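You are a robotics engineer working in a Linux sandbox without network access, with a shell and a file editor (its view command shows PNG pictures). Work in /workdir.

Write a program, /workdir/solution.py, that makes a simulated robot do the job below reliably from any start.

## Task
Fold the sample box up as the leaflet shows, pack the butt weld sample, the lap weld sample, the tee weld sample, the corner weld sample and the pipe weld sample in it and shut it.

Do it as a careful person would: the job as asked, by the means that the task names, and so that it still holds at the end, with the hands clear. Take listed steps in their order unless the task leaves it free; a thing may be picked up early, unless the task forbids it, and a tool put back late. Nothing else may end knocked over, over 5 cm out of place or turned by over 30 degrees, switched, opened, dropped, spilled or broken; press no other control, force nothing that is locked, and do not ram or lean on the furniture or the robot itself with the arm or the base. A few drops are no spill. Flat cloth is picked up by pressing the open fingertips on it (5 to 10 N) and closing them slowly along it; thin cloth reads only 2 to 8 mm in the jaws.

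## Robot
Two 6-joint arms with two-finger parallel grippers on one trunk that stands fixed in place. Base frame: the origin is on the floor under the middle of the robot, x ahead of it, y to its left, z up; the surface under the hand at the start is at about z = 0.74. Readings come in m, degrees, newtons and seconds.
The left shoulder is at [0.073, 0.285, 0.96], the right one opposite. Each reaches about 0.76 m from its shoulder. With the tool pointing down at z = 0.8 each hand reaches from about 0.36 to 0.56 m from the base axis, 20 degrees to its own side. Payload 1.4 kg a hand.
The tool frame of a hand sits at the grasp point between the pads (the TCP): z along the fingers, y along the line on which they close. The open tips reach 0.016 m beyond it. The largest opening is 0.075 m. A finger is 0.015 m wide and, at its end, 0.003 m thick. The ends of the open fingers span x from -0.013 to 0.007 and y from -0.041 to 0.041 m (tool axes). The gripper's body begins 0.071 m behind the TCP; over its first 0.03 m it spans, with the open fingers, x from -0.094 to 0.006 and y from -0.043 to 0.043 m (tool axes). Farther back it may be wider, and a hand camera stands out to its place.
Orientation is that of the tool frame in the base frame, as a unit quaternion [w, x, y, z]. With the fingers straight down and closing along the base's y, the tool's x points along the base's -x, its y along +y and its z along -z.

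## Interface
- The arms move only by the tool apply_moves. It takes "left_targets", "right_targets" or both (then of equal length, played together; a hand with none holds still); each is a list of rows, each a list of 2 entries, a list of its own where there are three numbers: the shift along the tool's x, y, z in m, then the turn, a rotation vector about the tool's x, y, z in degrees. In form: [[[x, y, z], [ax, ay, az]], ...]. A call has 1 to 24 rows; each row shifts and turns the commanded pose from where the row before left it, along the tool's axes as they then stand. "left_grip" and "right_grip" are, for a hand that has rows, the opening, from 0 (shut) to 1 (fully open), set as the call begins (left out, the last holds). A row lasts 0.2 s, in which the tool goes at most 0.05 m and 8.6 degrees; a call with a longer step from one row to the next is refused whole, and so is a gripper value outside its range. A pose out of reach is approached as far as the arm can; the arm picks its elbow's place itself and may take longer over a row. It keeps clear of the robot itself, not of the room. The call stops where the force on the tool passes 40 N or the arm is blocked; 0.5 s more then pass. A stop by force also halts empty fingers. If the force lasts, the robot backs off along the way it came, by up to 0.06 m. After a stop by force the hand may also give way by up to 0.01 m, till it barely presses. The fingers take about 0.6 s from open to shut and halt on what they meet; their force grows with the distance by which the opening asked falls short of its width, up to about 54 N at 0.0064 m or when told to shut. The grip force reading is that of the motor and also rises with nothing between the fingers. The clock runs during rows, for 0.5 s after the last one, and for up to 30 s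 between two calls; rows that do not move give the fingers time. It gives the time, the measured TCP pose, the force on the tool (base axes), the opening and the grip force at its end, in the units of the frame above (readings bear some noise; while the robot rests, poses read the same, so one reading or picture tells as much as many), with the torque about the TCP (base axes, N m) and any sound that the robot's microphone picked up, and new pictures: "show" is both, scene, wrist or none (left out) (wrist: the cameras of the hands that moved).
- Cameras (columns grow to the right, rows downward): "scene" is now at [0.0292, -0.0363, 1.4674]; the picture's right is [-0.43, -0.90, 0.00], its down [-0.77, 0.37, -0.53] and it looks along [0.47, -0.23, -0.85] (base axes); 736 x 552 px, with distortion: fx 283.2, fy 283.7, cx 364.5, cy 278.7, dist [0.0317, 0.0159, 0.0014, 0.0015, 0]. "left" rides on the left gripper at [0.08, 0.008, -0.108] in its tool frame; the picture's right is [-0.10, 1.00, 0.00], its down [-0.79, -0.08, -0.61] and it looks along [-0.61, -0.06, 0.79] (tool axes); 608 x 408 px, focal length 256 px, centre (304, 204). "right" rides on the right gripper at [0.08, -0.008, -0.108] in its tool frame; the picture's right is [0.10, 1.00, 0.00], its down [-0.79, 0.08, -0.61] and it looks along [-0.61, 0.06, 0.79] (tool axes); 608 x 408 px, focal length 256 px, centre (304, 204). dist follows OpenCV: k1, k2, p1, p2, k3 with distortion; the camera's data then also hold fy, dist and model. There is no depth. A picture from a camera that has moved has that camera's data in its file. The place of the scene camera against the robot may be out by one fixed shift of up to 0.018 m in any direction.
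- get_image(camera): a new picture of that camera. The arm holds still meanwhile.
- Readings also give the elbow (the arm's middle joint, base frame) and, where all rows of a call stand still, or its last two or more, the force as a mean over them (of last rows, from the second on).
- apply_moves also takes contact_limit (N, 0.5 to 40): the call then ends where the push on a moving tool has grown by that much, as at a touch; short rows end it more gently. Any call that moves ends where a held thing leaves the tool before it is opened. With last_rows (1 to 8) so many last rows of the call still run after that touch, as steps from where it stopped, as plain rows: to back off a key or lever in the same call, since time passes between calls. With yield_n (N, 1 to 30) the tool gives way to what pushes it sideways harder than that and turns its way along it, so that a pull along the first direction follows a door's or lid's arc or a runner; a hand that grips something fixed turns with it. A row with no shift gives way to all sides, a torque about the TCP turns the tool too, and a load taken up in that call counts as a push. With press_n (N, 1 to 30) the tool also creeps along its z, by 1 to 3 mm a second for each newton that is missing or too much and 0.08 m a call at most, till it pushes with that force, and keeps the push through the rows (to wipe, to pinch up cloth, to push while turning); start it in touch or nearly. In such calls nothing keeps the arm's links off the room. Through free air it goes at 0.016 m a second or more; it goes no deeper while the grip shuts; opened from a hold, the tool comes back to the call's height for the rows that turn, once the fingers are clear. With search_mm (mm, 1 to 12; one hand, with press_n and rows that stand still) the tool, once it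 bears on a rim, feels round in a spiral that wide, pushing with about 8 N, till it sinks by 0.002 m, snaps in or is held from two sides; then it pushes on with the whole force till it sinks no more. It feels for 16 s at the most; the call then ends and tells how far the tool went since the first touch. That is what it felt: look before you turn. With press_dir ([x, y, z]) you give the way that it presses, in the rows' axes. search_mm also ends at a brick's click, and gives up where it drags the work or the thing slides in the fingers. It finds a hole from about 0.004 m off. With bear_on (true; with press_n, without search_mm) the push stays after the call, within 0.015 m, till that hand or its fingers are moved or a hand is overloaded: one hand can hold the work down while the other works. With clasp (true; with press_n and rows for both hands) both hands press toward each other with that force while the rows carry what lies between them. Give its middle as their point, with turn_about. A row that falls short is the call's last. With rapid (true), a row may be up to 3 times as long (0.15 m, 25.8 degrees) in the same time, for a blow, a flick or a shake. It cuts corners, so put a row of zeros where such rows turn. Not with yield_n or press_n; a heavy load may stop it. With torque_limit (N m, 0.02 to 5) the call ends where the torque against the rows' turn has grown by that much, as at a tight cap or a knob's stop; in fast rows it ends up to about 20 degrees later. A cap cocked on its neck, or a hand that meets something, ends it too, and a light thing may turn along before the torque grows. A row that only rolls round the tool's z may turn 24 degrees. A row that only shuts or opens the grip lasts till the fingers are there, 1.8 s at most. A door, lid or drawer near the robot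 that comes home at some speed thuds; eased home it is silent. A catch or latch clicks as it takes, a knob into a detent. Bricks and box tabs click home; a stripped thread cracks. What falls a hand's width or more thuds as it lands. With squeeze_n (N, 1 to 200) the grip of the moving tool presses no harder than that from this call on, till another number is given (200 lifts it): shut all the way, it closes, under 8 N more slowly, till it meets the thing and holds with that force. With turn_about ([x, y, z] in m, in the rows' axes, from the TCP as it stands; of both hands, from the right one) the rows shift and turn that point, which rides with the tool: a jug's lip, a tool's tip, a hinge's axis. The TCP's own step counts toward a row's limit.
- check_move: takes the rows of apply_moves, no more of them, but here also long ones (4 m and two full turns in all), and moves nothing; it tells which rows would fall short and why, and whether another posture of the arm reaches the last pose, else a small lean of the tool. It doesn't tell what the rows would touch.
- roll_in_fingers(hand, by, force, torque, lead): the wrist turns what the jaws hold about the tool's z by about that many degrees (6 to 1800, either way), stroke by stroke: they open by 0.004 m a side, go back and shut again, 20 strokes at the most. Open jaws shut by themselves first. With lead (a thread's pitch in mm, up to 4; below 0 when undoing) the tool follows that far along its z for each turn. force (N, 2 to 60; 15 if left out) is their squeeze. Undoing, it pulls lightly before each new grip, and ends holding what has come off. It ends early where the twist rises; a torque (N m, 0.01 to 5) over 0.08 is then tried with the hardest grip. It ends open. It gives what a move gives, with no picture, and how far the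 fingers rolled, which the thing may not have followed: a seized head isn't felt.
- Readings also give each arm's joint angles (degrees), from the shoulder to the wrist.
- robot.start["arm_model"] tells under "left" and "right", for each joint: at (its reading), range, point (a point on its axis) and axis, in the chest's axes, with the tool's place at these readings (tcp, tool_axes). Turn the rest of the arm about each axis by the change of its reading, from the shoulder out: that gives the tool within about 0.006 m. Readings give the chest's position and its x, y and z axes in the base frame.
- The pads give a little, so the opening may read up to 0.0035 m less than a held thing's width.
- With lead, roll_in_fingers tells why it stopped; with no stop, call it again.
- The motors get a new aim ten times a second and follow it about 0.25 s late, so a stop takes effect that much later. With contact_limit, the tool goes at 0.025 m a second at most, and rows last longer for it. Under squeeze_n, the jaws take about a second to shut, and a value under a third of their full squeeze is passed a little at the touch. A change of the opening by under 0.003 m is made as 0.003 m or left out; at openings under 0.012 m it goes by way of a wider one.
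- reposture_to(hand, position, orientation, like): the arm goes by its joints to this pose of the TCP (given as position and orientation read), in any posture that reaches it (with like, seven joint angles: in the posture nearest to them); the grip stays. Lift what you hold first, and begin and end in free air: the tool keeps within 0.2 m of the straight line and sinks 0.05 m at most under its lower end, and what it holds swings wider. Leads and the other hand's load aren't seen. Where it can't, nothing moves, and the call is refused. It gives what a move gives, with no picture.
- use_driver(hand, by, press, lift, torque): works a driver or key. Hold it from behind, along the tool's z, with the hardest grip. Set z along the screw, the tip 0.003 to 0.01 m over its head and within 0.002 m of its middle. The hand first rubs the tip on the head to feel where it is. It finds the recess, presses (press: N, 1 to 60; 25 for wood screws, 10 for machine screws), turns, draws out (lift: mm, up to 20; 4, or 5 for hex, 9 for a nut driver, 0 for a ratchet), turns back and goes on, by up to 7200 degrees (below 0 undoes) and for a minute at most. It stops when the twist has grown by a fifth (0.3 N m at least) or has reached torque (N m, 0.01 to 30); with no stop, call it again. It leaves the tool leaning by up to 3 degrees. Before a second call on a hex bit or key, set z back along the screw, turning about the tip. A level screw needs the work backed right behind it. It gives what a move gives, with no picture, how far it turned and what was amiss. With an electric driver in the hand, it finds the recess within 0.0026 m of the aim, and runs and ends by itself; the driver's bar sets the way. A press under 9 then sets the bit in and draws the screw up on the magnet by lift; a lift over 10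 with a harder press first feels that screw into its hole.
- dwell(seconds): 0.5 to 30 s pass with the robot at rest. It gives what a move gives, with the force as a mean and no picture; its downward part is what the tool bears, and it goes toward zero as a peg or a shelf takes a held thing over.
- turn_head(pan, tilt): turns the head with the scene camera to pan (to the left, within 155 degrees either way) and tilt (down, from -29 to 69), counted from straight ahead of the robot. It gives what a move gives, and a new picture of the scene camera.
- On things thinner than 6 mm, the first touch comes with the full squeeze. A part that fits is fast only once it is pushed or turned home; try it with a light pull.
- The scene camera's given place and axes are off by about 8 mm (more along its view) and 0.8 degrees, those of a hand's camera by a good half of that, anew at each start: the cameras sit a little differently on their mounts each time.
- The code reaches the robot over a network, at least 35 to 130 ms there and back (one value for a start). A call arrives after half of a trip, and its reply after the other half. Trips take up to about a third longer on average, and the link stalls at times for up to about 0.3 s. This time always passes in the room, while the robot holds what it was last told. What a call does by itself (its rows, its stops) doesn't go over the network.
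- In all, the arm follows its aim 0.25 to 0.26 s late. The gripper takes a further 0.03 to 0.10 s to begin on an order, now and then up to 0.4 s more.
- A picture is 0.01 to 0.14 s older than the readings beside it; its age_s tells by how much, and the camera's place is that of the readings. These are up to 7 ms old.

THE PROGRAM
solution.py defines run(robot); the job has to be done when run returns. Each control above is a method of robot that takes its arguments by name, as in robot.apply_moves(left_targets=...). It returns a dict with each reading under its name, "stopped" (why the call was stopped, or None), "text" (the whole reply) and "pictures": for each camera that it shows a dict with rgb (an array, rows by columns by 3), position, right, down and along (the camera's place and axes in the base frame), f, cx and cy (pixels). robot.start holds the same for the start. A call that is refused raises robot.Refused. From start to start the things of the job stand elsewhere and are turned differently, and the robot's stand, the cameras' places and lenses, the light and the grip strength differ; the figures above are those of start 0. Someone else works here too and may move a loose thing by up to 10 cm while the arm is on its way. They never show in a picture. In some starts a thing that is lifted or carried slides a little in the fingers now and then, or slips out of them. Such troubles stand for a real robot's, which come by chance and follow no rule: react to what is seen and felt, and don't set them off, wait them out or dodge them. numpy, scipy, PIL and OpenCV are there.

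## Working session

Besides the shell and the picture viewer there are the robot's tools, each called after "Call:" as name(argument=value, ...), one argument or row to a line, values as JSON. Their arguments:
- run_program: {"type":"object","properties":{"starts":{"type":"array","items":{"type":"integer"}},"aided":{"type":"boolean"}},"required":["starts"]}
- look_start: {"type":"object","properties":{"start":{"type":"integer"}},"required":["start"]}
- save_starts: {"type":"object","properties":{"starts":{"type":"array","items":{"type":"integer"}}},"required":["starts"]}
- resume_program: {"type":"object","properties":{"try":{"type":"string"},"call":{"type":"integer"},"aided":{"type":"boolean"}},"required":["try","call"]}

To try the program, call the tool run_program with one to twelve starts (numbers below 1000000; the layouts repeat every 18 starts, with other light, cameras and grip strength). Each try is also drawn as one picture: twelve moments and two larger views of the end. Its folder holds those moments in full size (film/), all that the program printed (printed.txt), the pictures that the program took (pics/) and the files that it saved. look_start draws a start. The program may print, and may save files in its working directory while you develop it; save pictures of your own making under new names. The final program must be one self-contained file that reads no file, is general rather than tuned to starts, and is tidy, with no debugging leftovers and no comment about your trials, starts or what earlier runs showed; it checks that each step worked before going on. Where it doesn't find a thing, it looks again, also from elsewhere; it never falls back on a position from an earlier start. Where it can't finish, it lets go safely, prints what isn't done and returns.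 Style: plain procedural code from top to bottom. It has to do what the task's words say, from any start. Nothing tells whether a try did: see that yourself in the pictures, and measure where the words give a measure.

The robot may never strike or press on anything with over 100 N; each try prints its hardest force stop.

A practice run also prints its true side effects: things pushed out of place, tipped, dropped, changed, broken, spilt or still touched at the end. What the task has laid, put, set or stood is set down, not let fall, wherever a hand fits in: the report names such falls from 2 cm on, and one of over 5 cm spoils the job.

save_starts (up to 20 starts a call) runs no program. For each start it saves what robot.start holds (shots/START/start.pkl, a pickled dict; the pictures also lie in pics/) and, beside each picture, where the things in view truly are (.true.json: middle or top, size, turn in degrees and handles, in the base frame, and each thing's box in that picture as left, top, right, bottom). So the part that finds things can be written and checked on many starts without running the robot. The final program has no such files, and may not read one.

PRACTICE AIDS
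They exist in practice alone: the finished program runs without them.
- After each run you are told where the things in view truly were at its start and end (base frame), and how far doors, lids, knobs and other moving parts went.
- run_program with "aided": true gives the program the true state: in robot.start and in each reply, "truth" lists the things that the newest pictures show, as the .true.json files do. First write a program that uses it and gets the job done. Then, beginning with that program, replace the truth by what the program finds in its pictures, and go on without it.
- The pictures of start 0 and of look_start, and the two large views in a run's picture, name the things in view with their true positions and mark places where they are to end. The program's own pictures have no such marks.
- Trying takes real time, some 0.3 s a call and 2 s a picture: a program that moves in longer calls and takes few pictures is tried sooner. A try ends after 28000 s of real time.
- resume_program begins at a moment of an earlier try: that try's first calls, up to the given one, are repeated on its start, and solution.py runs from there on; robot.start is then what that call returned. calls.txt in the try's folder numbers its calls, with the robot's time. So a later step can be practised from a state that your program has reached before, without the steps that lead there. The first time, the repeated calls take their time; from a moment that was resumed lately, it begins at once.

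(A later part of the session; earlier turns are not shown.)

View /workdir/v/m0.png

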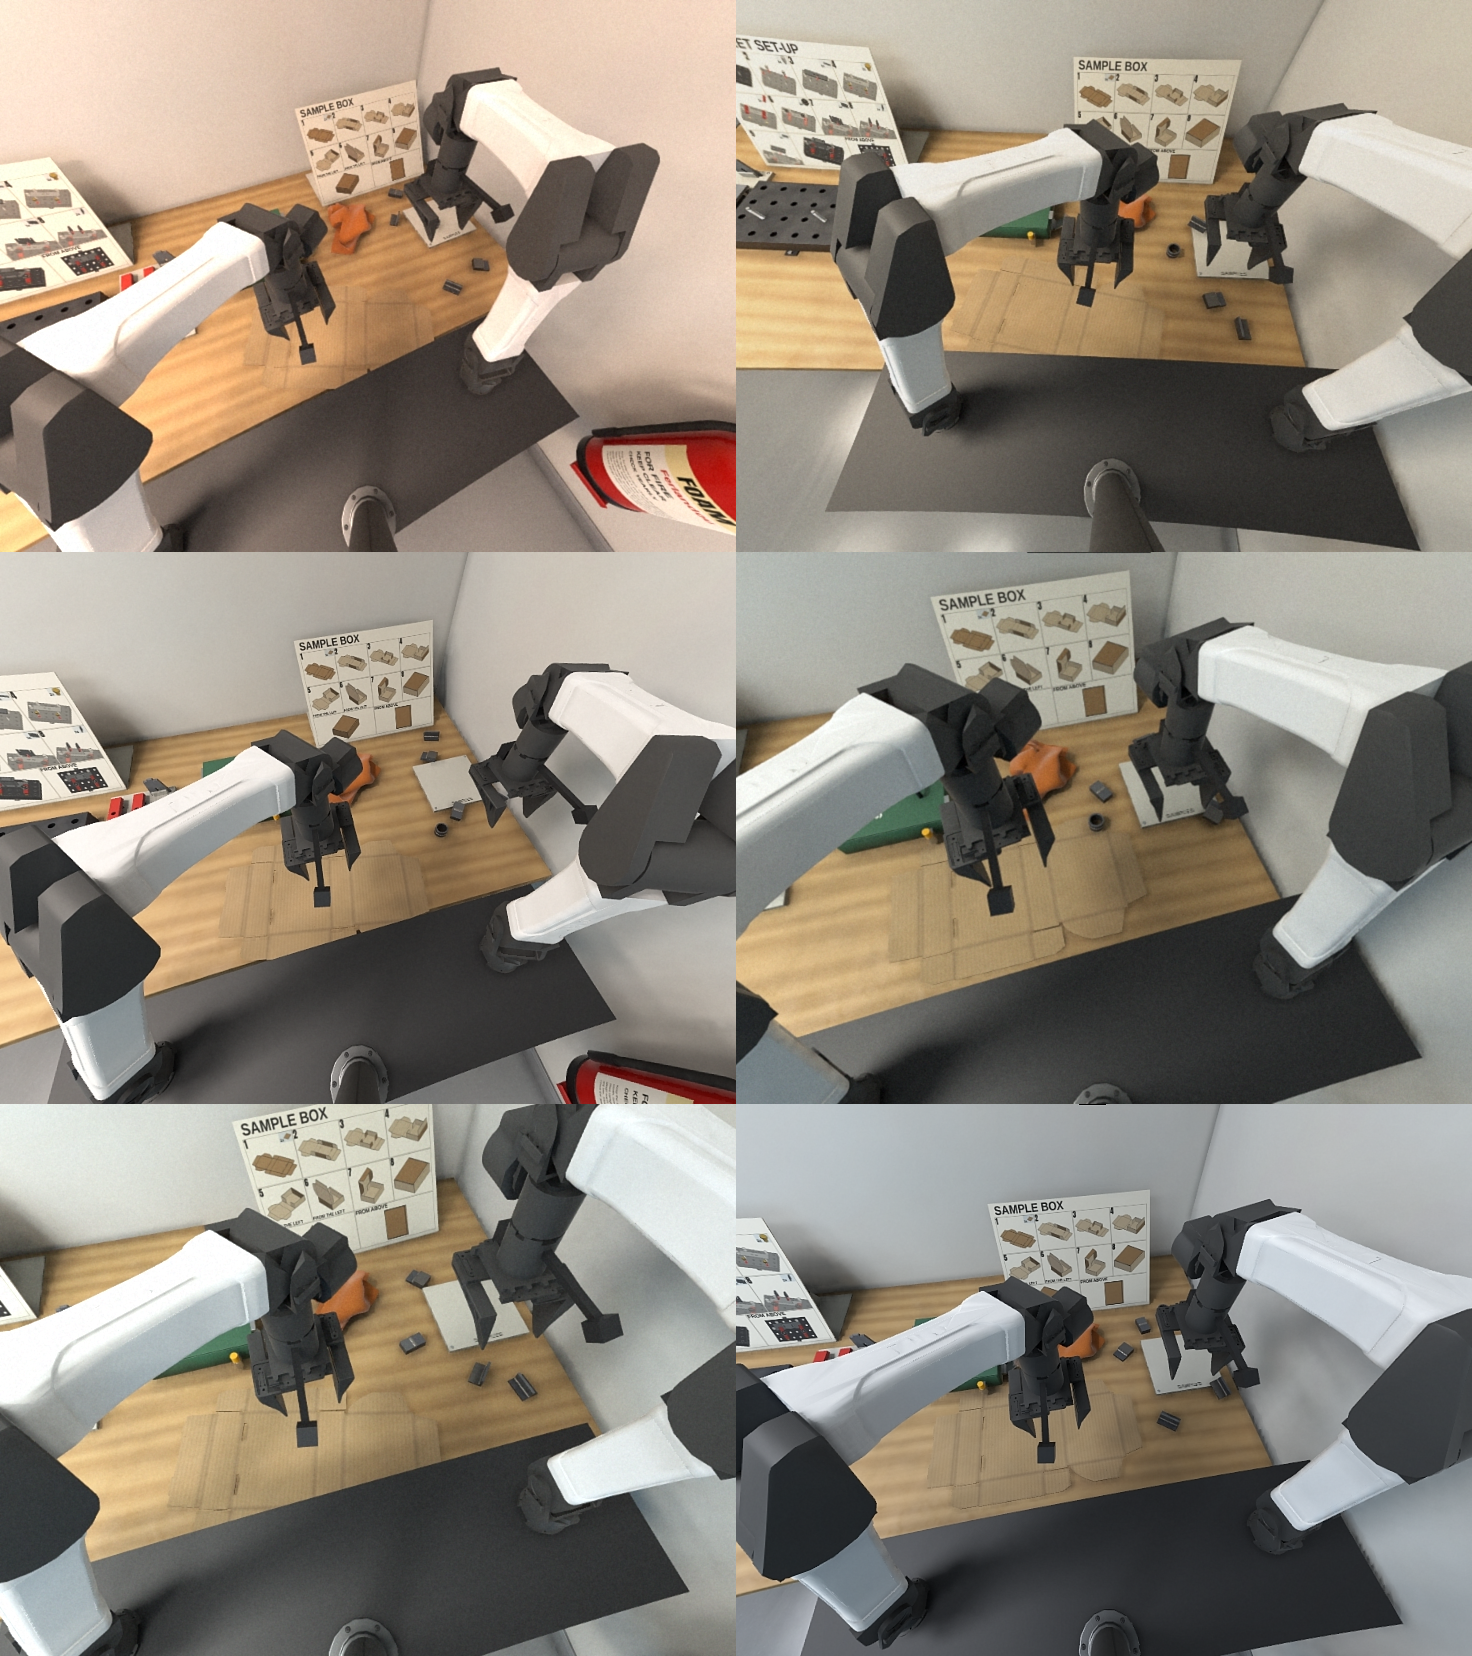

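View /workdir/v/m1.png

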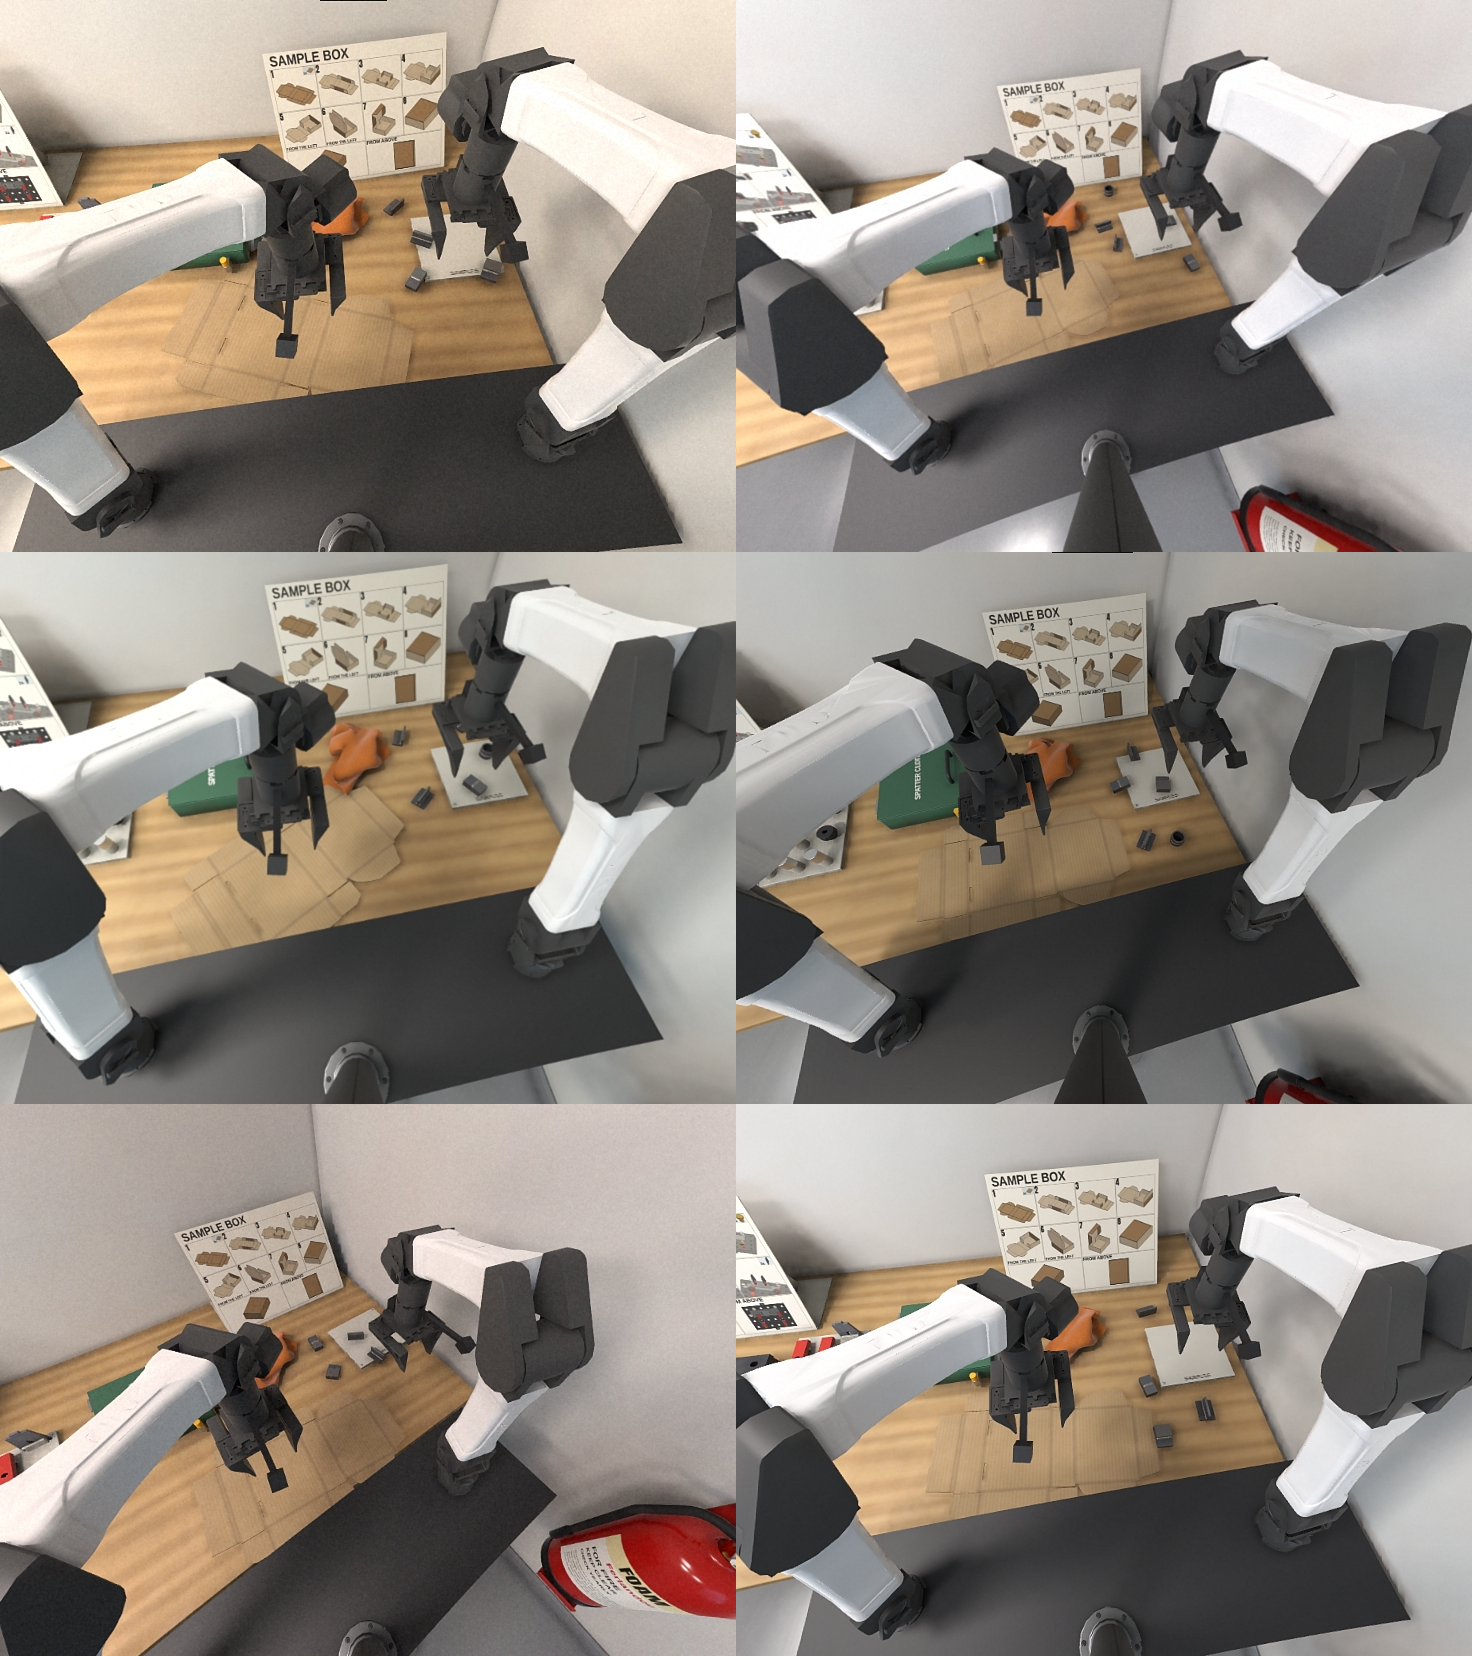

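View /workdir/v/m2.png

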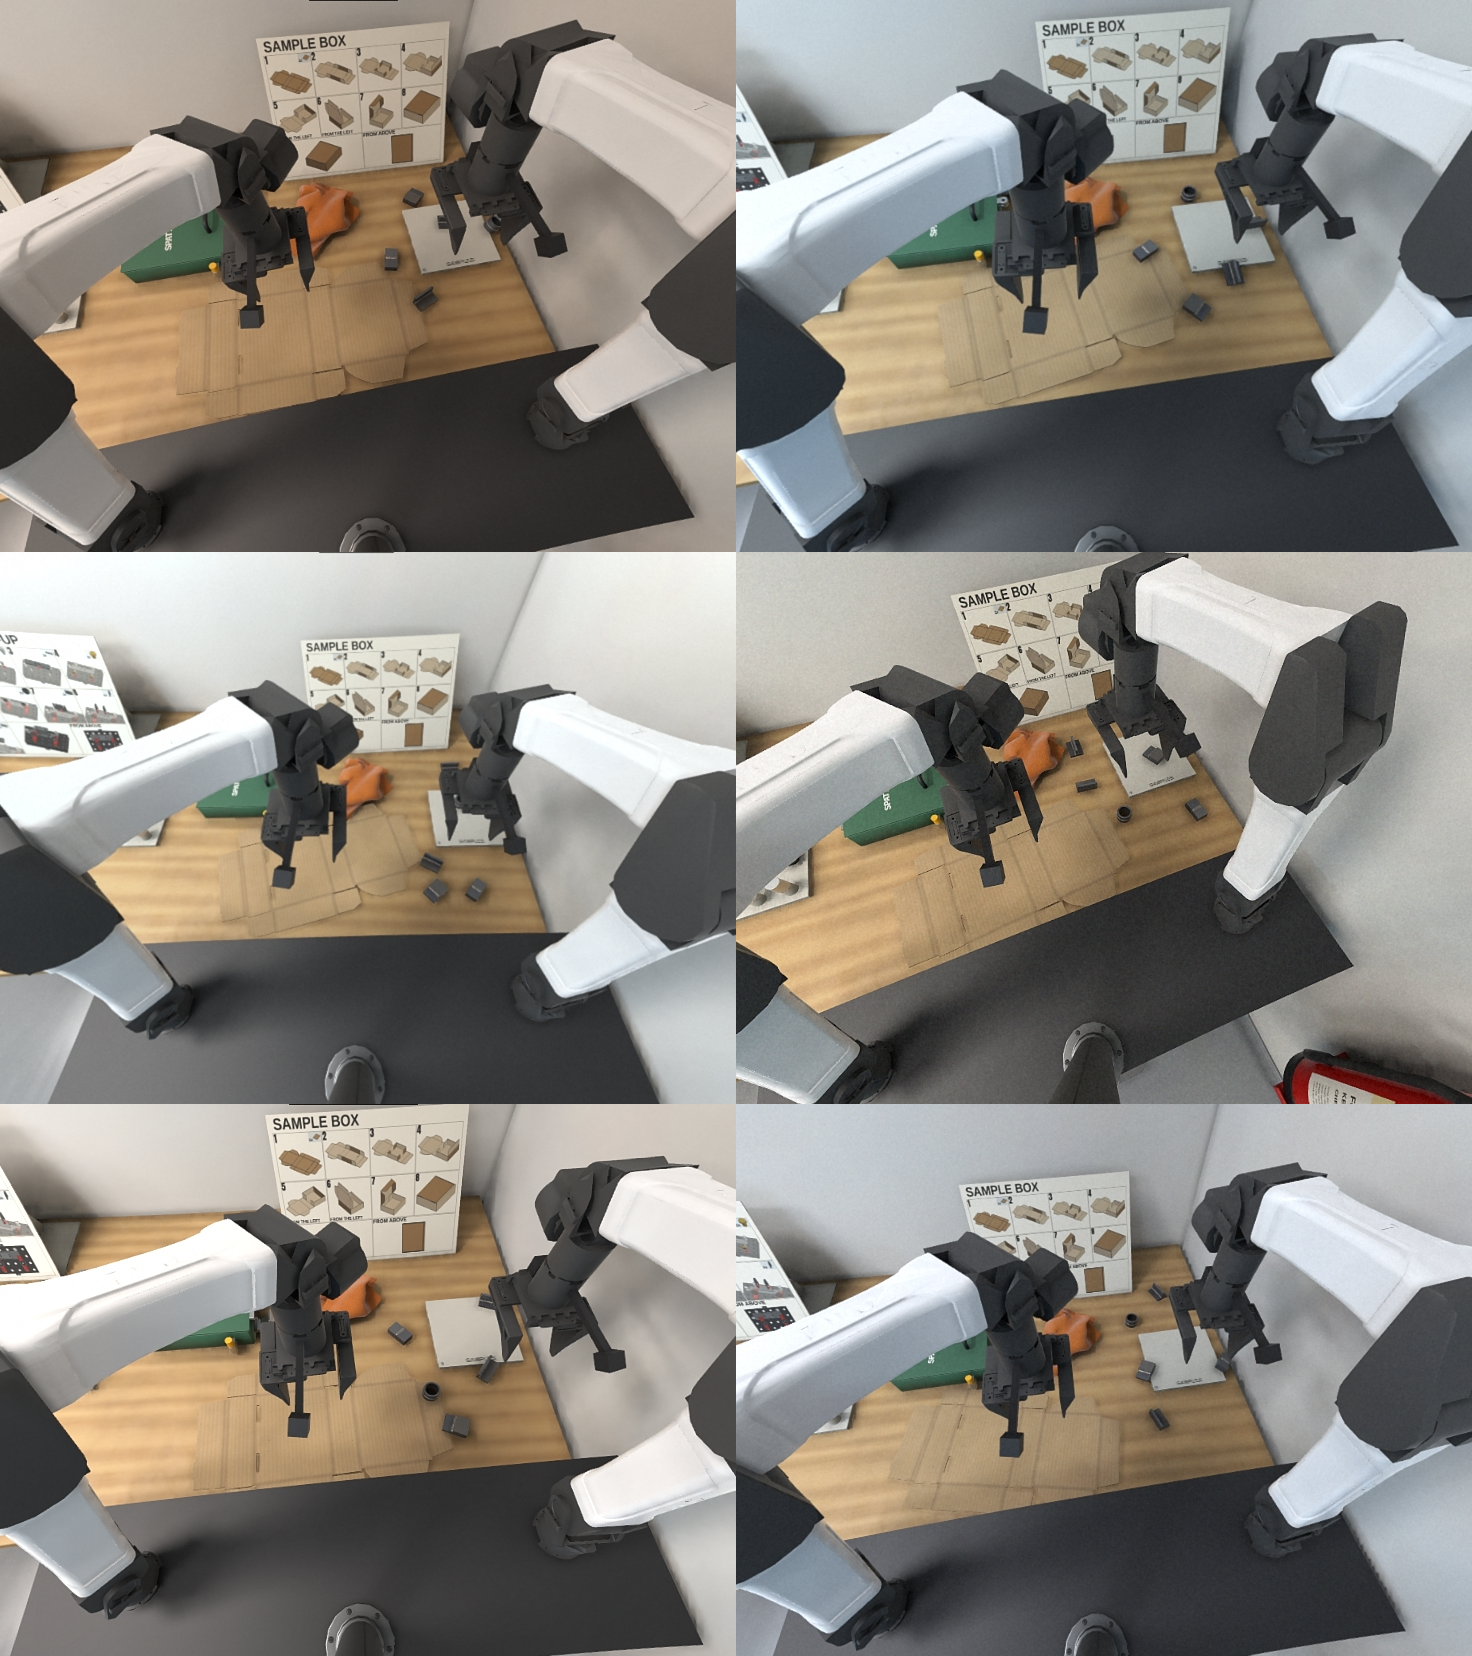

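```bash
cd /workdir; python3 -c "
import json,glob,numpy as np
P={}
for s in range(18):
    T={}
    for c in ['scene','left','right']:
        for t in json.load(open(f'shots/{s}/pics/000_{c}.true.json'))['things']:
            T.setdefault(t['name'],t)
    b=T['sample box']; 
    a=np.radians(b['yaw']); R=np.array([[np.cos(a),-np.sin(a),0],[np.sin(a),np.cos(a),0],[0,0,1]])
    c=np.array(T['sample box inside']['top']); c[2]=0.74
    P.setdefault('box',[]).append(np.r_[R.T@(np.array(b['centre'])-c)])
    for n,t in T.items():
        if 'moves' in t:
            v=np.r_[R.T@(np.array(t['centre'])-c),R.T@(np.array(t['pivot'])-c),R.T@np.array(t['axis']),t['now'],t['shut_open']]
            if 'handles' in t: v=np.r_[v,R.T@(np.array(t['handles'][0])-c)]
            P.setdefault(n,[]).append(v)
np.set_printoptions(precision=4,suppress=True,linewidth=200)
for n,v in P.items(): print(n,len(v),np.mean(v,0))
"
python3 -c "
import pickle
for s in range(18):
    d=pickle.load(open(f'/workdir/shots/{s}/start.pkl','rb'))
    p=d['pictures']['scene']
    print(s,d['left_position'],d['right_position'],d['chest position'],d['head pan, tilt'],p['position'],p['f'],p['dist'],d['pictures']['left']['f'],d['pictures']['right']['f'], p['rgb'].shape)
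"
```

```text
box 18 [-0.0001 -0.0018  0.0012]
sample box right side 18 [ 0.1181 -0.0019  0.0013  0.0914 -0.0018  0.0012 -0.0009 -1.0005  0.      0.0111 90.      0.    ]
sample box right back ear 17 [ 0.1179  0.0982  0.0013  0.1187  0.0689  0.0012  1.0007 -0.0005  0.      0.     90.      0.      0.1137  0.1209  0.0013]
sample box back wall 18 [ 0.      0.0989  0.0013  0.      0.0723  0.0013  1.0005 -0.0009 -0.0006  0.0111 90.      0.    ]
sample box right front ear 7 [ 0.1182 -0.1019  0.0014  0.1188 -0.0723  0.0014 -1.0007  0.0021  0.      0.0857 90.      0.      0.1136 -0.1245  0.0014]
sample box front wall 9 [ 0.0001 -0.1025  0.0014 -0.0002 -0.0759  0.0013 -1.      0.0017  0.0011  0.     90.      0.    ]
sample box wall top 4 [-0.     -0.1322  0.0015 -0.0001 -0.1289  0.0015 -1.0008  0.0031  0.0025  0.     90.      0.    ]
sample box inner wall 1 [-0.0008 -0.1615  0.001  -0.0006 -0.136   0.001  -0.9974  0.0094  0.      0.     90.      0.     -0.0009 -0.1803  0.001 ]
sample box left side 13 [-0.1182 -0.0016  0.0011 -0.0915 -0.0018  0.0011  0.0007  0.9999  0.      0.     90.      0.    ]
sample box right lid wing 15 [ 0.1073  0.1976  0.0015  0.0873  0.1946  0.0013 -0.0013 -1.0009 -0.0007  0.0267 90.      0.      0.1242  0.2101  0.0015]
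sample box lid 17 [ 0.0001  0.1944  0.0014 -0.0001  0.1253  0.0012  1.0007 -0.0004 -0.0006  0.0059 90.      0.    ]
sample box left lid wing 11 [-0.1074  0.1977  0.0011 -0.0871  0.1947  0.0011 -0.0002  1.0006  0.      0.     90.      0.     -0.1243  0.2104  0.0011]
sample box left back ear 14 [-0.118   0.0983  0.0011 -0.119   0.069   0.0011  1.0004 -0.0002  0.      0.     90.      0.     -0.1075  0.1213  0.0011]
sample box lid flap 17 [ 0.      0.2854  0.0014 -0.0001  0.2634  0.0014  1.0007 -0.0004 -0.0006 -0.0235 90.      0.     -0.      0.3002  0.0013]
0 [0.2727, -0.0123, 0.9542] [0.3238, -0.3606, 1.0171] [-0.0, -0.0, 0.96] [-25.7, 58.3] [ 0.0292 -0.0363  1.4674] 283.2 [0.0317 0.0159 0.0014 0.0015 0.    ] 256.2 256.2 (552, 736, 3)
1 [0.272, 0.0339, 0.9532] [0.3304, -0.214, 0.9512] [-0.0, 0.0001, 0.9598] [2.2, 63.6] [0.0289 0.0029 1.46  ] 306.6 [0.0317 0.0159 0.0014 0.0015 0.    ] 256.2 256.2 (552, 736, 3)
2 [0.2697, -0.0213, 0.9539] [0.2716, -0.4001, 0.9714] [0.0002, 0.0001, 0.96] [-15.7, 59.0] [ 0.0333 -0.0223  1.4663] 299.2 [0.0317 0.0159 0.0014 0.0015 0.    ] 256.2 256.2 (552, 736, 3)
3 [0.2687, 0.0377, 0.9935] [0.3211, -0.2298, 0.9516] [-0.0002, -0.0001, 0.9602] [-15.3, 61.1] [ 0.0304 -0.0208  1.4634] 372.5 [0.0317 0.0159 0.0014 0.0015 0.    ] 256.2 256.2 (552, 736, 3)
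4 [0.2712, -0.0102, 0.9547] [0.267, -0.2898, 1.0221] [-0.0001, 0.0001, 0.9599] [-15.9, 63.0] [ 0.0271 -0.0209  1.4608] 380.0 [0.0317 0.0159 0.0014 0.0015 0.    ] 256.2 256.2 (552, 736, 3)
5 [0.2713, 0.0331, 0.9531] [0.3225, -0.2256, 0.9871] [0.0002, 0.0001, 0.9597] [-10.4, 59.2] [ 0.0348 -0.0149  1.466 ] 309.9 [0.0317 0.0159 0.0014 0.0015 0.    ] 256.2 256.2 (552, 736, 3)
6 [0.2702, 0.0402, 0.9529] [0.3248, -0.2228, 0.9893] [-0.0001, -0.0001, 0.9599] [-7.5, 60.5] [ 0.0335 -0.0104  1.4642] 366.9 [0.0317 0.0159 0.0014 0.0015 0.    ] 256.2 256.2 (552, 736, 3)
7 [0.2682, 0.04, 0.9538] [0.3054, -0.2482, 0.9995] [-0.0001, -0.0001, 0.9601] [-14.3, 62.5] [ 0.0285 -0.0189  1.4614] 267.0 [0.0317 0.0159 0.0014 0.0015 0.    ] 256.2 256.2 (552, 736, 3)
8 [0.2717, 0.0311, 0.954] [0.3681, -0.2967, 0.9516] [0.0001, -0.0001, 0.96] [-12.4, 62.1] [ 0.0296 -0.0166  1.4619] 363.3 [0.0317 0.0159 0.0014 0.0015 0.    ] 256.2 256.2 (552, 736, 3)
9 [0.2648, 0.0581, 1.0071] [0.3653, -0.293, 0.9513] [-0.0001, -0.0, 0.9601] [-14.7, 63.0] [ 0.0275 -0.0193  1.4607] 311.7 [0.0317 0.0159 0.0014 0.0015 0.    ] 256.2 256.2 (552, 736, 3)
10 [0.2679, -0.0366, 0.955] [0.2863, -0.3844, 0.9509] [0.0001, -0.0, 0.96] [-37.3, 56.0] [ 0.0231 -0.0528  1.4707] 309.1 [0.0317 0.0159 0.0014 0.0015 0.    ] 256.2 256.2 (552, 736, 3)
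11 [0.2674, 0.0594, 0.9521] [0.3741, -0.2517, 0.952] [0.0002, -0.0001, 0.9601] [-9.6, 61.2] [ 0.032  -0.0132  1.4633] 346.1 [0.0317 0.0159 0.0014 0.0015 0.    ] 256.2 256.2 (552, 736, 3)
12 [0.3218, 0.0824, 0.9522] [0.3125, -0.2401, 1.0037] [-0.0, -0.0, 0.96] [-10.9, 61.6] [ 0.031  -0.0148  1.4627] 367.9 [0.0317 0.0159 0.0014 0.0015 0.    ] 256.2 256.2 (552, 736, 3)
13 [0.2727, 0.0277, 0.9906] [0.3525, -0.316, 0.9517] [-0.0, 0.0, 0.9599] [-8.6, 60.6] [ 0.033  -0.0119  1.4641] 379.8 [0.0317 0.0159 0.0014 0.0015 0.    ] 256.2 256.2 (552, 736, 3)
14 [0.2639, 0.0664, 0.9964] [0.323, -0.2253, 0.9515] [-0.0, -0.0001, 0.9599] [-2.2, 59.4] [ 0.0357 -0.0031  1.4657] 312.0 [0.0317 0.0159 0.0014 0.0015 0.    ] 256.2 256.2 (552, 736, 3)
15 [0.2729, 0.0253, 0.9822] [0.3191, -0.2305, 1.0002] [0.0, 0.0, 0.9599] [-21.0, 63.3] [ 0.0246 -0.0271  1.4604] 341.4 [0.0317 0.0159 0.0014 0.0015 0.    ] 256.2 256.2 (552, 736, 3)
16 [0.2709, 0.0384, 0.9533] [0.3134, -0.3038, 0.9513] [-0.0, -0.0002, 0.9601] [-5.9, 63.4] [ 0.0289 -0.0077  1.4602] 374.3 [0.0317 0.0159 0.0014 0.0015 0.    ] 256.2 256.2 (552, 736, 3)
17 [0.2687, 0.0452, 0.9937] [0.3327, -0.2583, 0.9961] [-0.0, -0.0002, 0.9601] [-8.9, 59.2] [ 0.0351 -0.0127  1.466 ] 326.8 [0.0317 0.0159 0.0014 0.0015 0.    ] 256.2 256.2 (552, 736, 3)
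```

```bash
mkdir -p /workdir/dev; cd /workdir/dev; cat > kin.py <<'EOF'
import numpy as np, pickle
from scipy.spatial.transform import Rotation as Rot
def load(s=0):
    return pickle.load(open(f'/workdir/shots/{s}/start.pkl','rb'))
def fk(m,q,pts=False):
    R=np.eye(3); t=np.zeros(3); P=[];A=[]
    for i in range(7):
        a=np.array(m['axis'][i]); p=np.array(m['point'][i])
        P.append(R@p+t+[0,0,.96]); A.append(R@a)
        if not a.any(): continue
        r=Rot.from_rotvec(a/np.linalg.norm(a)*np.radians(q[i]-m['at'][i])).as_matrix()
        t=t+R@(p-r@p); R=R@r
    pos=R@np.array(m['tcp'])+t+[0,0,.96]; Rt=R@np.array(m['tool_axes']).T
    return (pos,Rt,np.array(P),np.array(A)) if pts else (pos,Rt)
if __name__=='__main__':
    np.set_printoptions(precision=4,suppress=True,linewidth=200)
    for s in (0,5):
      d=load(s)
      for h in ('left','right'):
        m=d['arm_model'][h]
        pos,R,P,A=fk(m,[0,0,0,90,0,90,0],True)
        print(h,pos,'\n',R,'\n',np.c_[P,A])
EOF
python3 kin.py
```

```text
left [0.5653 0.3    1.24  ] 
 [[-0.0001  0.0001  1.    ]
 [-0.      1.     -0.0001]
 [-1.      0.     -0.0001]] 
 [[ 0.06    0.3     0.9191  0.      0.     -1.    ]
 [ 0.08    0.2999  0.96    0.0001  1.      0.    ]
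 [ 0.08    0.2999  0.96    0.      0.      0.    ]
 [ 0.08    0.3     1.2241  0.0001  1.      0.    ]
 [ 0.325   0.3     1.2841  0.0001  1.      0.    ]
 [ 0.3991  0.3     1.3235  0.      0.0001  1.    ]
 [ 0.4343  0.3     1.284  -1.      0.0001  0.0001]]
right [ 0.5654 -0.3     1.2401] 
 [[ 0.      0.      1.    ]
 [ 0.      1.      0.    ]
 [-1.      0.0001 -0.    ]] 
 [[ 0.06   -0.3     0.9191  0.      0.      1.    ]
 [ 0.08   -0.3     0.96   -0.0001  1.      0.    ]
 [ 0.08   -0.3     0.96    0.      0.      0.    ]
 [ 0.08   -0.3     1.224  -0.0001  1.      0.    ]
 [ 0.325  -0.3     1.284  -0.0001  1.     -0.    ]
 [ 0.3991 -0.3001  1.3235 -0.     -0.     -1.    ]
 [ 0.4343 -0.3     1.284   1.      0.     -0.    ]]
left [0.5654 0.2999 1.24  ] 
 [[-0.0001 -0.      1.    ]
 [ 0.      1.     -0.    ]
 [-1.      0.     -0.0001]] 
 [[ 0.06    0.3     0.9191  0.      0.     -1.    ]
 [ 0.0799  0.3     0.96   -0.      1.      0.    ]
 [ 0.0799  0.3     0.96    0.      0.      0.    ]
 [ 0.0801  0.3     1.224  -0.      1.      0.    ]
 [ 0.325   0.3     1.284  -0.      1.      0.    ]
 [ 0.399   0.3     1.3236  0.0001  0.      1.    ]
 [ 0.4343  0.3     1.284  -1.      0.      0.0001]]
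right [ 0.5653 -0.3001  1.24  ] 
 [[ 0.0001  0.0001  1.    ]
 [ 0.0001  1.     -0.0001]
 [-1.      0.      0.0001]] 
 [[ 0.06   -0.3     0.9191  0.      0.      1.    ]
 [ 0.08   -0.3     0.96    0.      1.      0.    ]
 [ 0.08   -0.3     0.96    0.      0.      0.    ]
 [ 0.08   -0.2999  1.224   0.      1.     -0.    ]
 [ 0.325  -0.3     1.284   0.      1.     -0.    ]
 [ 0.399  -0.3     1.3235  0.0001 -0.     -1.    ]
 [ 0.4343 -0.3     1.284   1.     -0.0001  0.0001]]
```

```bash
cd /workdir/dev; cat > base.py <<'EOF'
import numpy as np
import cv2
from scipy.spatial.transform import Rotation as Rot

np.set_printoptions(precision=4, suppress=True, linewidth=200)
HANDS = ("left", "right")
S = {}
UP = np.array([0.0, 0.0, 1.0])


def unit(v):
    v = np.asarray(v, float)
    return v / np.linalg.norm(v)


def rot(axis, deg):
    return Rot.from_rotvec(unit(axis) * np.radians(deg)).as_matrix()


def axes(z, x):
    z = unit(z)
    x = unit(np.asarray(x, float) - z * np.dot(x, z))
    return np.column_stack([x, np.cross(z, x), z])


def read_pose(r, hand):
    w, x, y, z = r[hand + "_orientation"]
    return np.array(r[hand + "_position"], float), Rot.from_quat([x, y, z, w]).as_matrix()


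def joints_for(hand, p, R):
    """Joint angles (base, shoulder, elbow, pitch, yaw, roll) for a pose, or None."""
    w = np.asarray(p) - 0.1663 * R[:, 2] - 0.044 * R[:, 0] - [0.06, 0.3 if hand == "left" else -0.3, 0.96]
    a = np.arctan2(w[1], w[0])
    M = rot(UP, -np.degrees(a)) @ R
    yaw = np.arcsin(np.clip(M[1, 2], -1, 1))
    pitch = np.arctan2(-M[2, 2], M[0, 2])
    if pitch < -np.pi / 2:
        pitch += 2 * np.pi
    N = (rot([0, 1, 0], np.degrees(pitch)) @ rot(UP, np.degrees(yaw))).T @ M
    roll = np.arctan2(N[1, 0], -N[2, 0])
    r = np.hypot(w[0], w[1]) - 0.02 - 0.074 * np.cos(pitch)
    h = w[2] + 0.074 * np.sin(pitch)
    l1, l2 = 0.264, np.hypot(0.245, 0.06)
    c = (r * r + h * h - l1 * l1 - l2 * l2) / (2 * l1 * l2)
    if abs(c) > 1:
        return None
    bend = np.arccos(c)
    shoulder = np.arctan2(r, h) - np.arctan2(l2 * np.sin(bend), l1 + l2 * np.cos(bend))
    elbow = bend + np.arctan2(0.06, 0.245)
    return np.degrees([a, shoulder, elbow, pitch - shoulder - elbow + np.pi / 2, yaw, roll])


def margin(hand, p, R):
    q = joints_for(hand, p, R)
    if q is None:
        return -99.0
    return min(118 - q[1], q[1] + 88, 175 - q[2], q[2] - 20, 88 - abs(q[3]), 88 - abs(q[4]), 118 - abs(q[5]))


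def begin(robot):
    S["robot"] = robot
    S["last"] = robot.start
    S["cmd"] = {h: read_pose(robot.start, h) for h in HANDS}


def ray(cam, px):
    px = np.asarray(px, float).reshape(-1, 2)
    K = np.array([[cam["f"], 0, cam["cx"]], [0, cam.get("fy", cam["f"]), cam["cy"]], [0, 0, 1.0]])
    n = cv2.undistortPoints(px.reshape(-1, 1, 2), K, np.asarray(cam.get("dist", np.zeros(5)), float)).reshape(-1, 2)
    return n[:, :1] * cam["right"] + n[:, 1:] * cam["down"] + cam["along"]


def on_plane(cam, px, z):
    d = ray(cam, px)
    return cam["position"] + d * ((z - cam["position"][2]) / d[:, 2:])


def project(cam, pts):
    q = (np.asarray(pts, float).reshape(-1, 3) - cam["position"]) @ np.column_stack([cam["right"], cam["down"], cam["along"]])
    z = np.maximum(q[:, 2], 1e-3)
    x, y = q[:, 0] / z, q[:, 1] / z
    if "dist" in cam:
        k1, k2, p1, p2, k3 = cam["dist"]
        r2 = x * x + y * y
        g = 1 + r2 * (k1 + r2 * (k2 + r2 * k3))
        x, y = x * g + 2 * p1 * x * y + p2 * (r2 + 2 * x * x), y * g + p1 * (r2 + 2 * y * y) + 2 * p2 * x * y
    return np.column_stack([cam["cx"] + cam["f"] * x, cam["cy"] + cam.get("fy", cam["f"]) * y])
EOF
cat > t.py <<'EOF'
from base import *
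import kin
d=kin.load(0)
for h in HANDS:
    print(joints_for(h,*read_pose(d,h)), d[h+'_joint angles'])
    m=d['arm_model'][h]
    q=[20,40,0,100,-30,60,50]
    print(joints_for(h,*kin.fk(m,q)),q)
print(on_plane(d['pictures']['scene'],[[323,205],[422,172]],0.74))
print(on_plane(d['pictures']['scene'],[[145,483],[489,315],[525,350],[578,415]],0.89))
print(on_plane(d['pictures']['scene'],[[0,550],[140,483],[306,172],[425,160],[505,250]],0.74))
EOF
python3 t.py
```

```text
[-50.7202  29.4579  73.1543  76.7577   0.2221 -50.0314] [50.7, 29.4, 0.0, 73.3, 76.7, 90.2, 50.0]
[-19.9946  40.0157  99.9904 -30.0001 -30.0094 -49.9965] [20, 40, 0, 100, -30, 60, 50]
[-10.7816   9.3131  86.0024  84.3699  -0.4046 -11.814 ] [-10.7, 9.4, 0.0, 85.9, 84.4, 90.5, -11.7]
[ 19.9912  40.0129  99.9613 -29.9698  30.0113  49.9961] [20, 40, 0, 100, -30, 60, 50]
[[ 0.7789 -0.2319  0.74  ]
 [ 0.7778 -0.6459  0.74  ]]
[[ 0.1579  0.2937  0.89  ]
 [ 0.1474 -0.3975  0.89  ]
 [ 0.0544 -0.4126  0.89  ]
 [-0.0745 -0.4121  0.89  ]]
[[ 0.2104  0.5892  0.74  ]
 [ 0.1959  0.388   0.74  ]
 [ 0.9753 -0.2378  0.74  ]
 [ 0.8353 -0.6952  0.74  ]
 [ 0.3371 -0.6813  0.74  ]]
```

```bash
cd /workdir/dev; cat > motion.py <<'EOF'


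def between(a, b, n):
    turn = Rot.from_matrix(a[1].T @ b[1]).as_rotvec()
    return [(a[0] + (b[0] - a[0]) * k / n, a[1] @ Rot.from_rotvec(turn * k / n).as_matrix()) for k in range(1, n + 1)]


def rows_needed(a, b, step, turn):
    angle = np.degrees(Rot.from_matrix(a[1].T @ b[1]).magnitude())
    return max(1, int(np.ceil(max(np.linalg.norm(b[0] - a[0]) / step, angle / turn))))


def play(tracks, grips=None, **extra):
    """Send lists of poses (one per row) for one or both hands."""
    robot = S["robot"]
    n = max(len(t) for t in tracks.values())
    for first in range(0, n, 24):
        args = dict(extra)
        if first + 24 < n:
            args.pop("show", None)
        for hand, track in tracks.items():
            rows = []
            for k in range(first, min(n, first + 24)):
                p, R = track[min(k, len(track) - 1)]
                p0, R0 = S["cmd"][hand]
                rows.append([(R0.T @ (p - p0)).tolist(), np.degrees(Rot.from_matrix(R0.T @ R).as_rotvec()).tolist()])
                S["cmd"][hand] = (np.array(p, float), R)
            args[hand + "_targets"] = rows
            if grips and hand in grips and first == 0:
                args[hand + "_grip"] = float(grips[hand])
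        S["last"] = r = robot.apply_moves(**args)
        if r["stopped"]:
            break
    return r


def go(left=None, right=None, grips=None, step=0.04, turn=8.0, **extra):
    goals = {h: [g] if isinstance(g, tuple) else g for h, g in (("left", left), ("right", right)) if g is not None}
    tracks = {h: [] for h in goals}
    at = {h: S["cmd"][h] for h in goals}
    for k in range(max(len(g) for g in goals.values())):
        to = {h: g[min(k, len(g) - 1)] for h, g in goals.items()}
        to = {h: (np.asarray(t[0], float), t[1]) for h, t in to.items()}
        n = max(rows_needed(at[h], to[h], step, turn) for h in goals)
        for h in goals:
            tracks[h] += between(at[h], to[h], n)
        at = to
    return play(tracks, grips, **extra)


def tell(tag, full=False):
    r = S["last"]
    out = f"[{tag}] t={r['time_s']} stop={r['stopped']}"
    for h in HANDS:
        if h + "_position" not in r:
            continue
        p, R = read_pose(r, h)
        cp, cR = S["cmd"][h]
        out += f"\n   {h[0]} p={p} err={np.round((p - cp) * 1000, 1)} rot={np.round(np.degrees(Rot.from_matrix(R @ cR.T).as_rotvec()), 1)} F={r[h + '_wrist_force']} w={r[h + '_width']} m={margin(h, cp, cR):.0f}"
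    print(out)
    if full:
        print(r["text"])


DOWN = axes([0, 0, -1], [-1, 0, 0])
EOF
cat > e1.py <<'EOF'


def run(robot):
    begin(robot)
    print([k for k in dir(robot) if not k.startswith('_')])
    print(robot.check_move(left_targets=[[[0,0,0],[0,0,0]]]))
    go(left=([0.3,0.35,0.95],DOWN), right=([0.45,-0.42,0.95],DOWN)); tell('a',True)
    R = rot([0,1,0],-45)@DOWN
    go(right=([0.62,-0.42,0.96],R),show='wrist'); tell('b')
    go(right=([0.68,-0.36,0.96],rot([0,1,0],-60)@DOWN),show='wrist'); tell('b')
    go(right=([0.68,-0.50,0.96],rot([0,1,0],-60)@DOWN),show='wrist'); tell('b')
    go(right=([0.35,-0.42,0.97],DOWN)); tell('b')
    r=robot.turn_head(pan=0,tilt=65); print(r['text'])
    for k in range(3):
        go(left=S['cmd']['left']); tell('zero')
    go(left=([0.34,0.1,0.90],DOWN),show='both'); tell('c')
    go(left=([0.34,0.1,0.80],DOWN),show='both'); tell('c')
    go(left=([0.34,0.3,0.90],DOWN)); tell('c')
    go(right=([0.34,-0.1,0.90],DOWN),show='both'); tell('c')
EOF
cat > build.sh <<'EOF'
#!/bin/bash
cd /workdir/dev; cat base.py motion.py "$@" > /workdir/solution.py; python3 -c "import ast;ast.parse(open('/workdir/solution.py').read())"
EOF
chmod +x build.sh; ./build.sh e1.py
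```

```text
(no output)
```

Call:
run_program(
  starts=[0],
  aided=true,
)

```text
start 0: the program ran to its end; ended at 20 s after 14 calls; force stops 0; side effects: none; picture: runs/002_start0/film.png
truly, at the start (base frame, m): sample box middle [0.34, -0.038, 0.741], turned 155.0 degrees; butt weld sample middle [0.723, -0.484, 0.748], turned -42.0 degrees; sample box inside top [0.34, -0.04, 0.743], turned 155.0 degrees; lap weld sample middle [0.331, -0.57, 0.748], turned -30.0 degrees; tee weld sample middle [0.303, -0.447, 0.752], turned -143.0 degrees; corner weld sample middle [0.612, -0.419, 0.752], turned 144.0 degrees; pipe weld sample middle [0.527, -0.523, 0.762], turned -166.0 degrees; sample box right side middle [0.234, 0.012, 0.741], turned to -0.0 degrees (shut 90.0, open 0.0); sample box right back ear middle [0.191, -0.078, 0.741], turned to 0.0 degrees (shut 90.0, open 0.0); sample box back wall middle [0.297, -0.129, 0.741], turned to -0.0 degrees (shut 90.0, open 0.0); sample box right front ear middle [0.276, 0.102, 0.741], turned to -0.0 degrees (shut 90.0, open 0.0); sample box front wall middle [0.383, 0.053, 0.741], turned to -0.0 degrees (shut 90.0, open 0.0); sample box wall top middle [0.396, 0.08, 0.741], turned to -0.0 degrees (shut 90.0, open 0.0); sample box inner wall middle [0.409, 0.106, 0.741], turned to -0.0 degrees (shut 90.0, open 0.0); sample box left side middle [0.447, -0.089, 0.741], turned to -0.0 degrees (shut 90.0, open 0.0); sample box right lid wing middle [0.158, -0.173, 0.741], turned to 0.0 degrees (shut 90.0, open 0.0)
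truly, at the end (base frame, m): sample box middle [0.34, -0.038, 0.741], turned 155.0 degrees; butt weld sample middle [0.723, -0.484, 0.748], turned -42.0 degrees; sample box inside top [0.34, -0.04, 0.743], turned 155.0 degrees; tee weld sample middle [0.303, -0.447, 0.752], turned -143.0 degrees; corner weld sample middle [0.612, -0.419, 0.752], turned 144.0 degrees; sample box back wall middle [0.297, -0.129, 0.741], turned to -0.0 degrees (shut 90.0, open 0.0); sample box left back ear middle [0.404, -0.179, 0.741], turned to 0.0 degrees (shut 90.0, open 0.0); sample box left side middle [0.447, -0.089, 0.741], turned to -0.0 degrees (shut 90.0, open 0.0); stop pin middle [0.5, 0.284, 0.774], turned -90.0 degrees; stop pin middle [0.5, 0.34, 0.774], turned -90.0 degrees; sample box lid middle [0.257, -0.216, 0.741], turned to -0.0 degrees (shut 90.0, open 0.0); sample box right back ear middle [0.191, -0.078, 0.741], turned to 0.0 degrees (shut 90.0, open 0.0); stop pin middle [0.5, 0.396, 0.774], turned -90.0 degrees; sample box right side middle [0.234, 0.012, 0.741], turned to -0.0 degrees (shut 90.0, open 0.0); sample box left lid wing middle [0.352, -0.265, 0.741], turned to 0.0 degrees (shut 90.0, open 0.0); sample box front wall middle [0.383, 0.053, 0.741], turned to -0.0 degrees (shut 90.0, open 0.0)
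truly, parts that move: sample box right side turns from 90 (shut) to 0 (open) degrees: -0 at the start, -0 to -0 on the way, -0 at the end; sample box right back ear turns from 90 (shut) to 0 (open) degrees: 0 at the start, 0 to 0 on the way, 0 at the end; sample box back wall turns from 90 (shut) to 0 (open) degrees: -0 at the start, -0 to -0 on the way, -0 at the end; sample box right front ear turns from 90 (shut) to 0 (open) degrees: -0 at the start, -0 to -0 on the way, -0 at the end; sample box front wall turns from 90 (shut) to 0 (open) degrees: -0 at the start, -0 to -0 on the way, -0 at the end; sample box wall top turns from 90 (shut) to 0 (open) degrees: -0 at the start, -0 to -0 on the way, -0 at the end; sample box inner wall turns from 90 (shut) to 0 (open) degrees: -0 at the start, -0 to -0 on the way, -0 at the end; sample box left side turns from 90 (shut) to 0 (open) degrees: -0 at the start, -0 to -0 on the way, -0 at the end
4, 0.0, -0.7] w=0.075 m=19
   r p=[ 0.3613 -0.4227  0.9653] err=[11.3 -2.7 -4.7] rot=[ 0.7 -1.5 -0.8] F=[1.1, -1.0, 0.9] w=0.075 m=12
time_s: 10.7
left_position: [0.2945, 0.3495, 0.9495]
left_orientation: [-0.005, -0.002, 1.0, 0.003]
left_wrist_force: [-0.7, 0.0, 0.1]
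left_torque: [-0.01, 0.0, 0.03]
left_width: 0.075
left_finger_force: 0.0
left_joint angles: [-9.8, 3.3, 0.0, 108.3, 68.9, 90.5, -9.6]
left_elbow: [0.0951, 0.3061, 1.2242]
right_position: [0.3546, -0.4224, 0.9653]
right_orientation: [-0.001, 0.006, 1.0, 0.004]
right_wrist_force: [2.2, -1.0, 0.7]
right_torque: [-0.01, -0.04, -0.01]
right_width: 0.075
right_finger_force: 0.0
right_joint angles: [-20.1, 19.8, 0.0, 84.6, 75.9, 89.6, -19.4]
right_elbow: [0.1629, -0.3379, 1.2084]
chest position: [-0.0, -0.0, 0.96]
chest axes: [[1.0, 0.0, 0.0], [0.0, 1.0, 0.0], [0.0, 0.0, 1.0]]
head pan, tilt: [0.1, 64.9]
[zero] t=11.5 stop=None
   l p=[0.2948 0.3496 0.9494] err=[-5.2 -0.4 -0.6] rot=[0.3 0.6 0.2] F=[-0.6, -0.4, -0.5] w=0.075 m=19
   r p=[ 0.3546 -0.4223  0.9653] err=[ 4.6 -2.3 -4.7] rot=[ 0.5  0.1 -0.7] F=[1.8, -0.7, -0.1] w=0.075 m=12
[zero] t=12.3 stop=None
   l p=[0.2948 0.3496 0.9494] err=[-5.2 -0.4 -0.6] rot=[0.3 0.6 0.2] F=[-1.3, -0.6, -0.8] w=0.075 m=19
   r p=[ 0.3545 -0.4223  0.9653] err=[ 4.5 -2.3 -4.7] rot=[ 0.5  0.1 -0.7] F=[1.3, -0.7, 0.4] w=0.075 m=12
[zero] t=13.0 stop=None
   l p=[0.2949 0.3496 0.9495] err=[-5.1 -0.4 -0.5] rot=[0.3 0.6 0.2] F=[-1.3, 0.1, 0.1] w=0.075 m=19
   r p=[ 0.3545 -0.4222  0.9653] err=[ 4.5 -2.2 -4.7] rot=[ 0.5  0.2 -0.7] F=[0.9, -1.5, -0.1] w=0.075 m=12
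[c] t=15.0 stop=None
   l p=[0.3364 0.1047 0.9016] err=[-3.6  4.7  1.6] rot=[-0.   0.2 -1.5] F=[-0.5, -0.4, -0.6] w=0.075 m=25
   r p=[ 0.3543 -0.4221  0.9653] err=[ 4.3 -2.1 -4.7] rot=[ 0.5  0.2 -0.7] F=[1.7, -0.4, 0.0] w=0.075 m=12
[c] t=16.2 stop=None
   l p=[0.3364 0.1027 0.8088] err=[-3.6  2.7  8.8] rot=[ 0.6  1.  -0.2] F=[-1.1, -0.8, 0.3] w=0.075 m=45
   r p=[ 0.3543 -0.4221  0.9653] err=[ 4.3 -2.1 -4.7] rot=[ 0.5  0.2 -0.7] F=[1.8, -0.9, 0.2] w=0.075 m=12
[c] t=18.0 stop=None
   l p=[0.3387 0.2984 0.8902] err=[-1.3 -1.6 -9.8] rot=[0.3 0.6 1.9] F=[0.3, 0.5, -0.6] w=0.075 m=29
   r p=[ 0.3542 -0.4219  0.9653] err=[ 4.2 -1.9 -4.7] rot=[ 0.5  0.2 -0.7] F=[1.3, -1.6, 0.4] w=0.075 m=12
[c] t=20.4 stop=None
   l p=[0.3357 0.3008 0.8915] err=[-4.3  0.8 -8.5] rot=[0.3 1.3 0.5] F=[0.4, 0.3, -1.3] w=0.075 m=29
   r p=[ 0.3353 -0.1041  0.9026] err=[-4.7 -4.1  2.6] rot=[0.2 0.9 1.7] F=[-1.5, -0.8, -1.2] w=0.075 m=25
```

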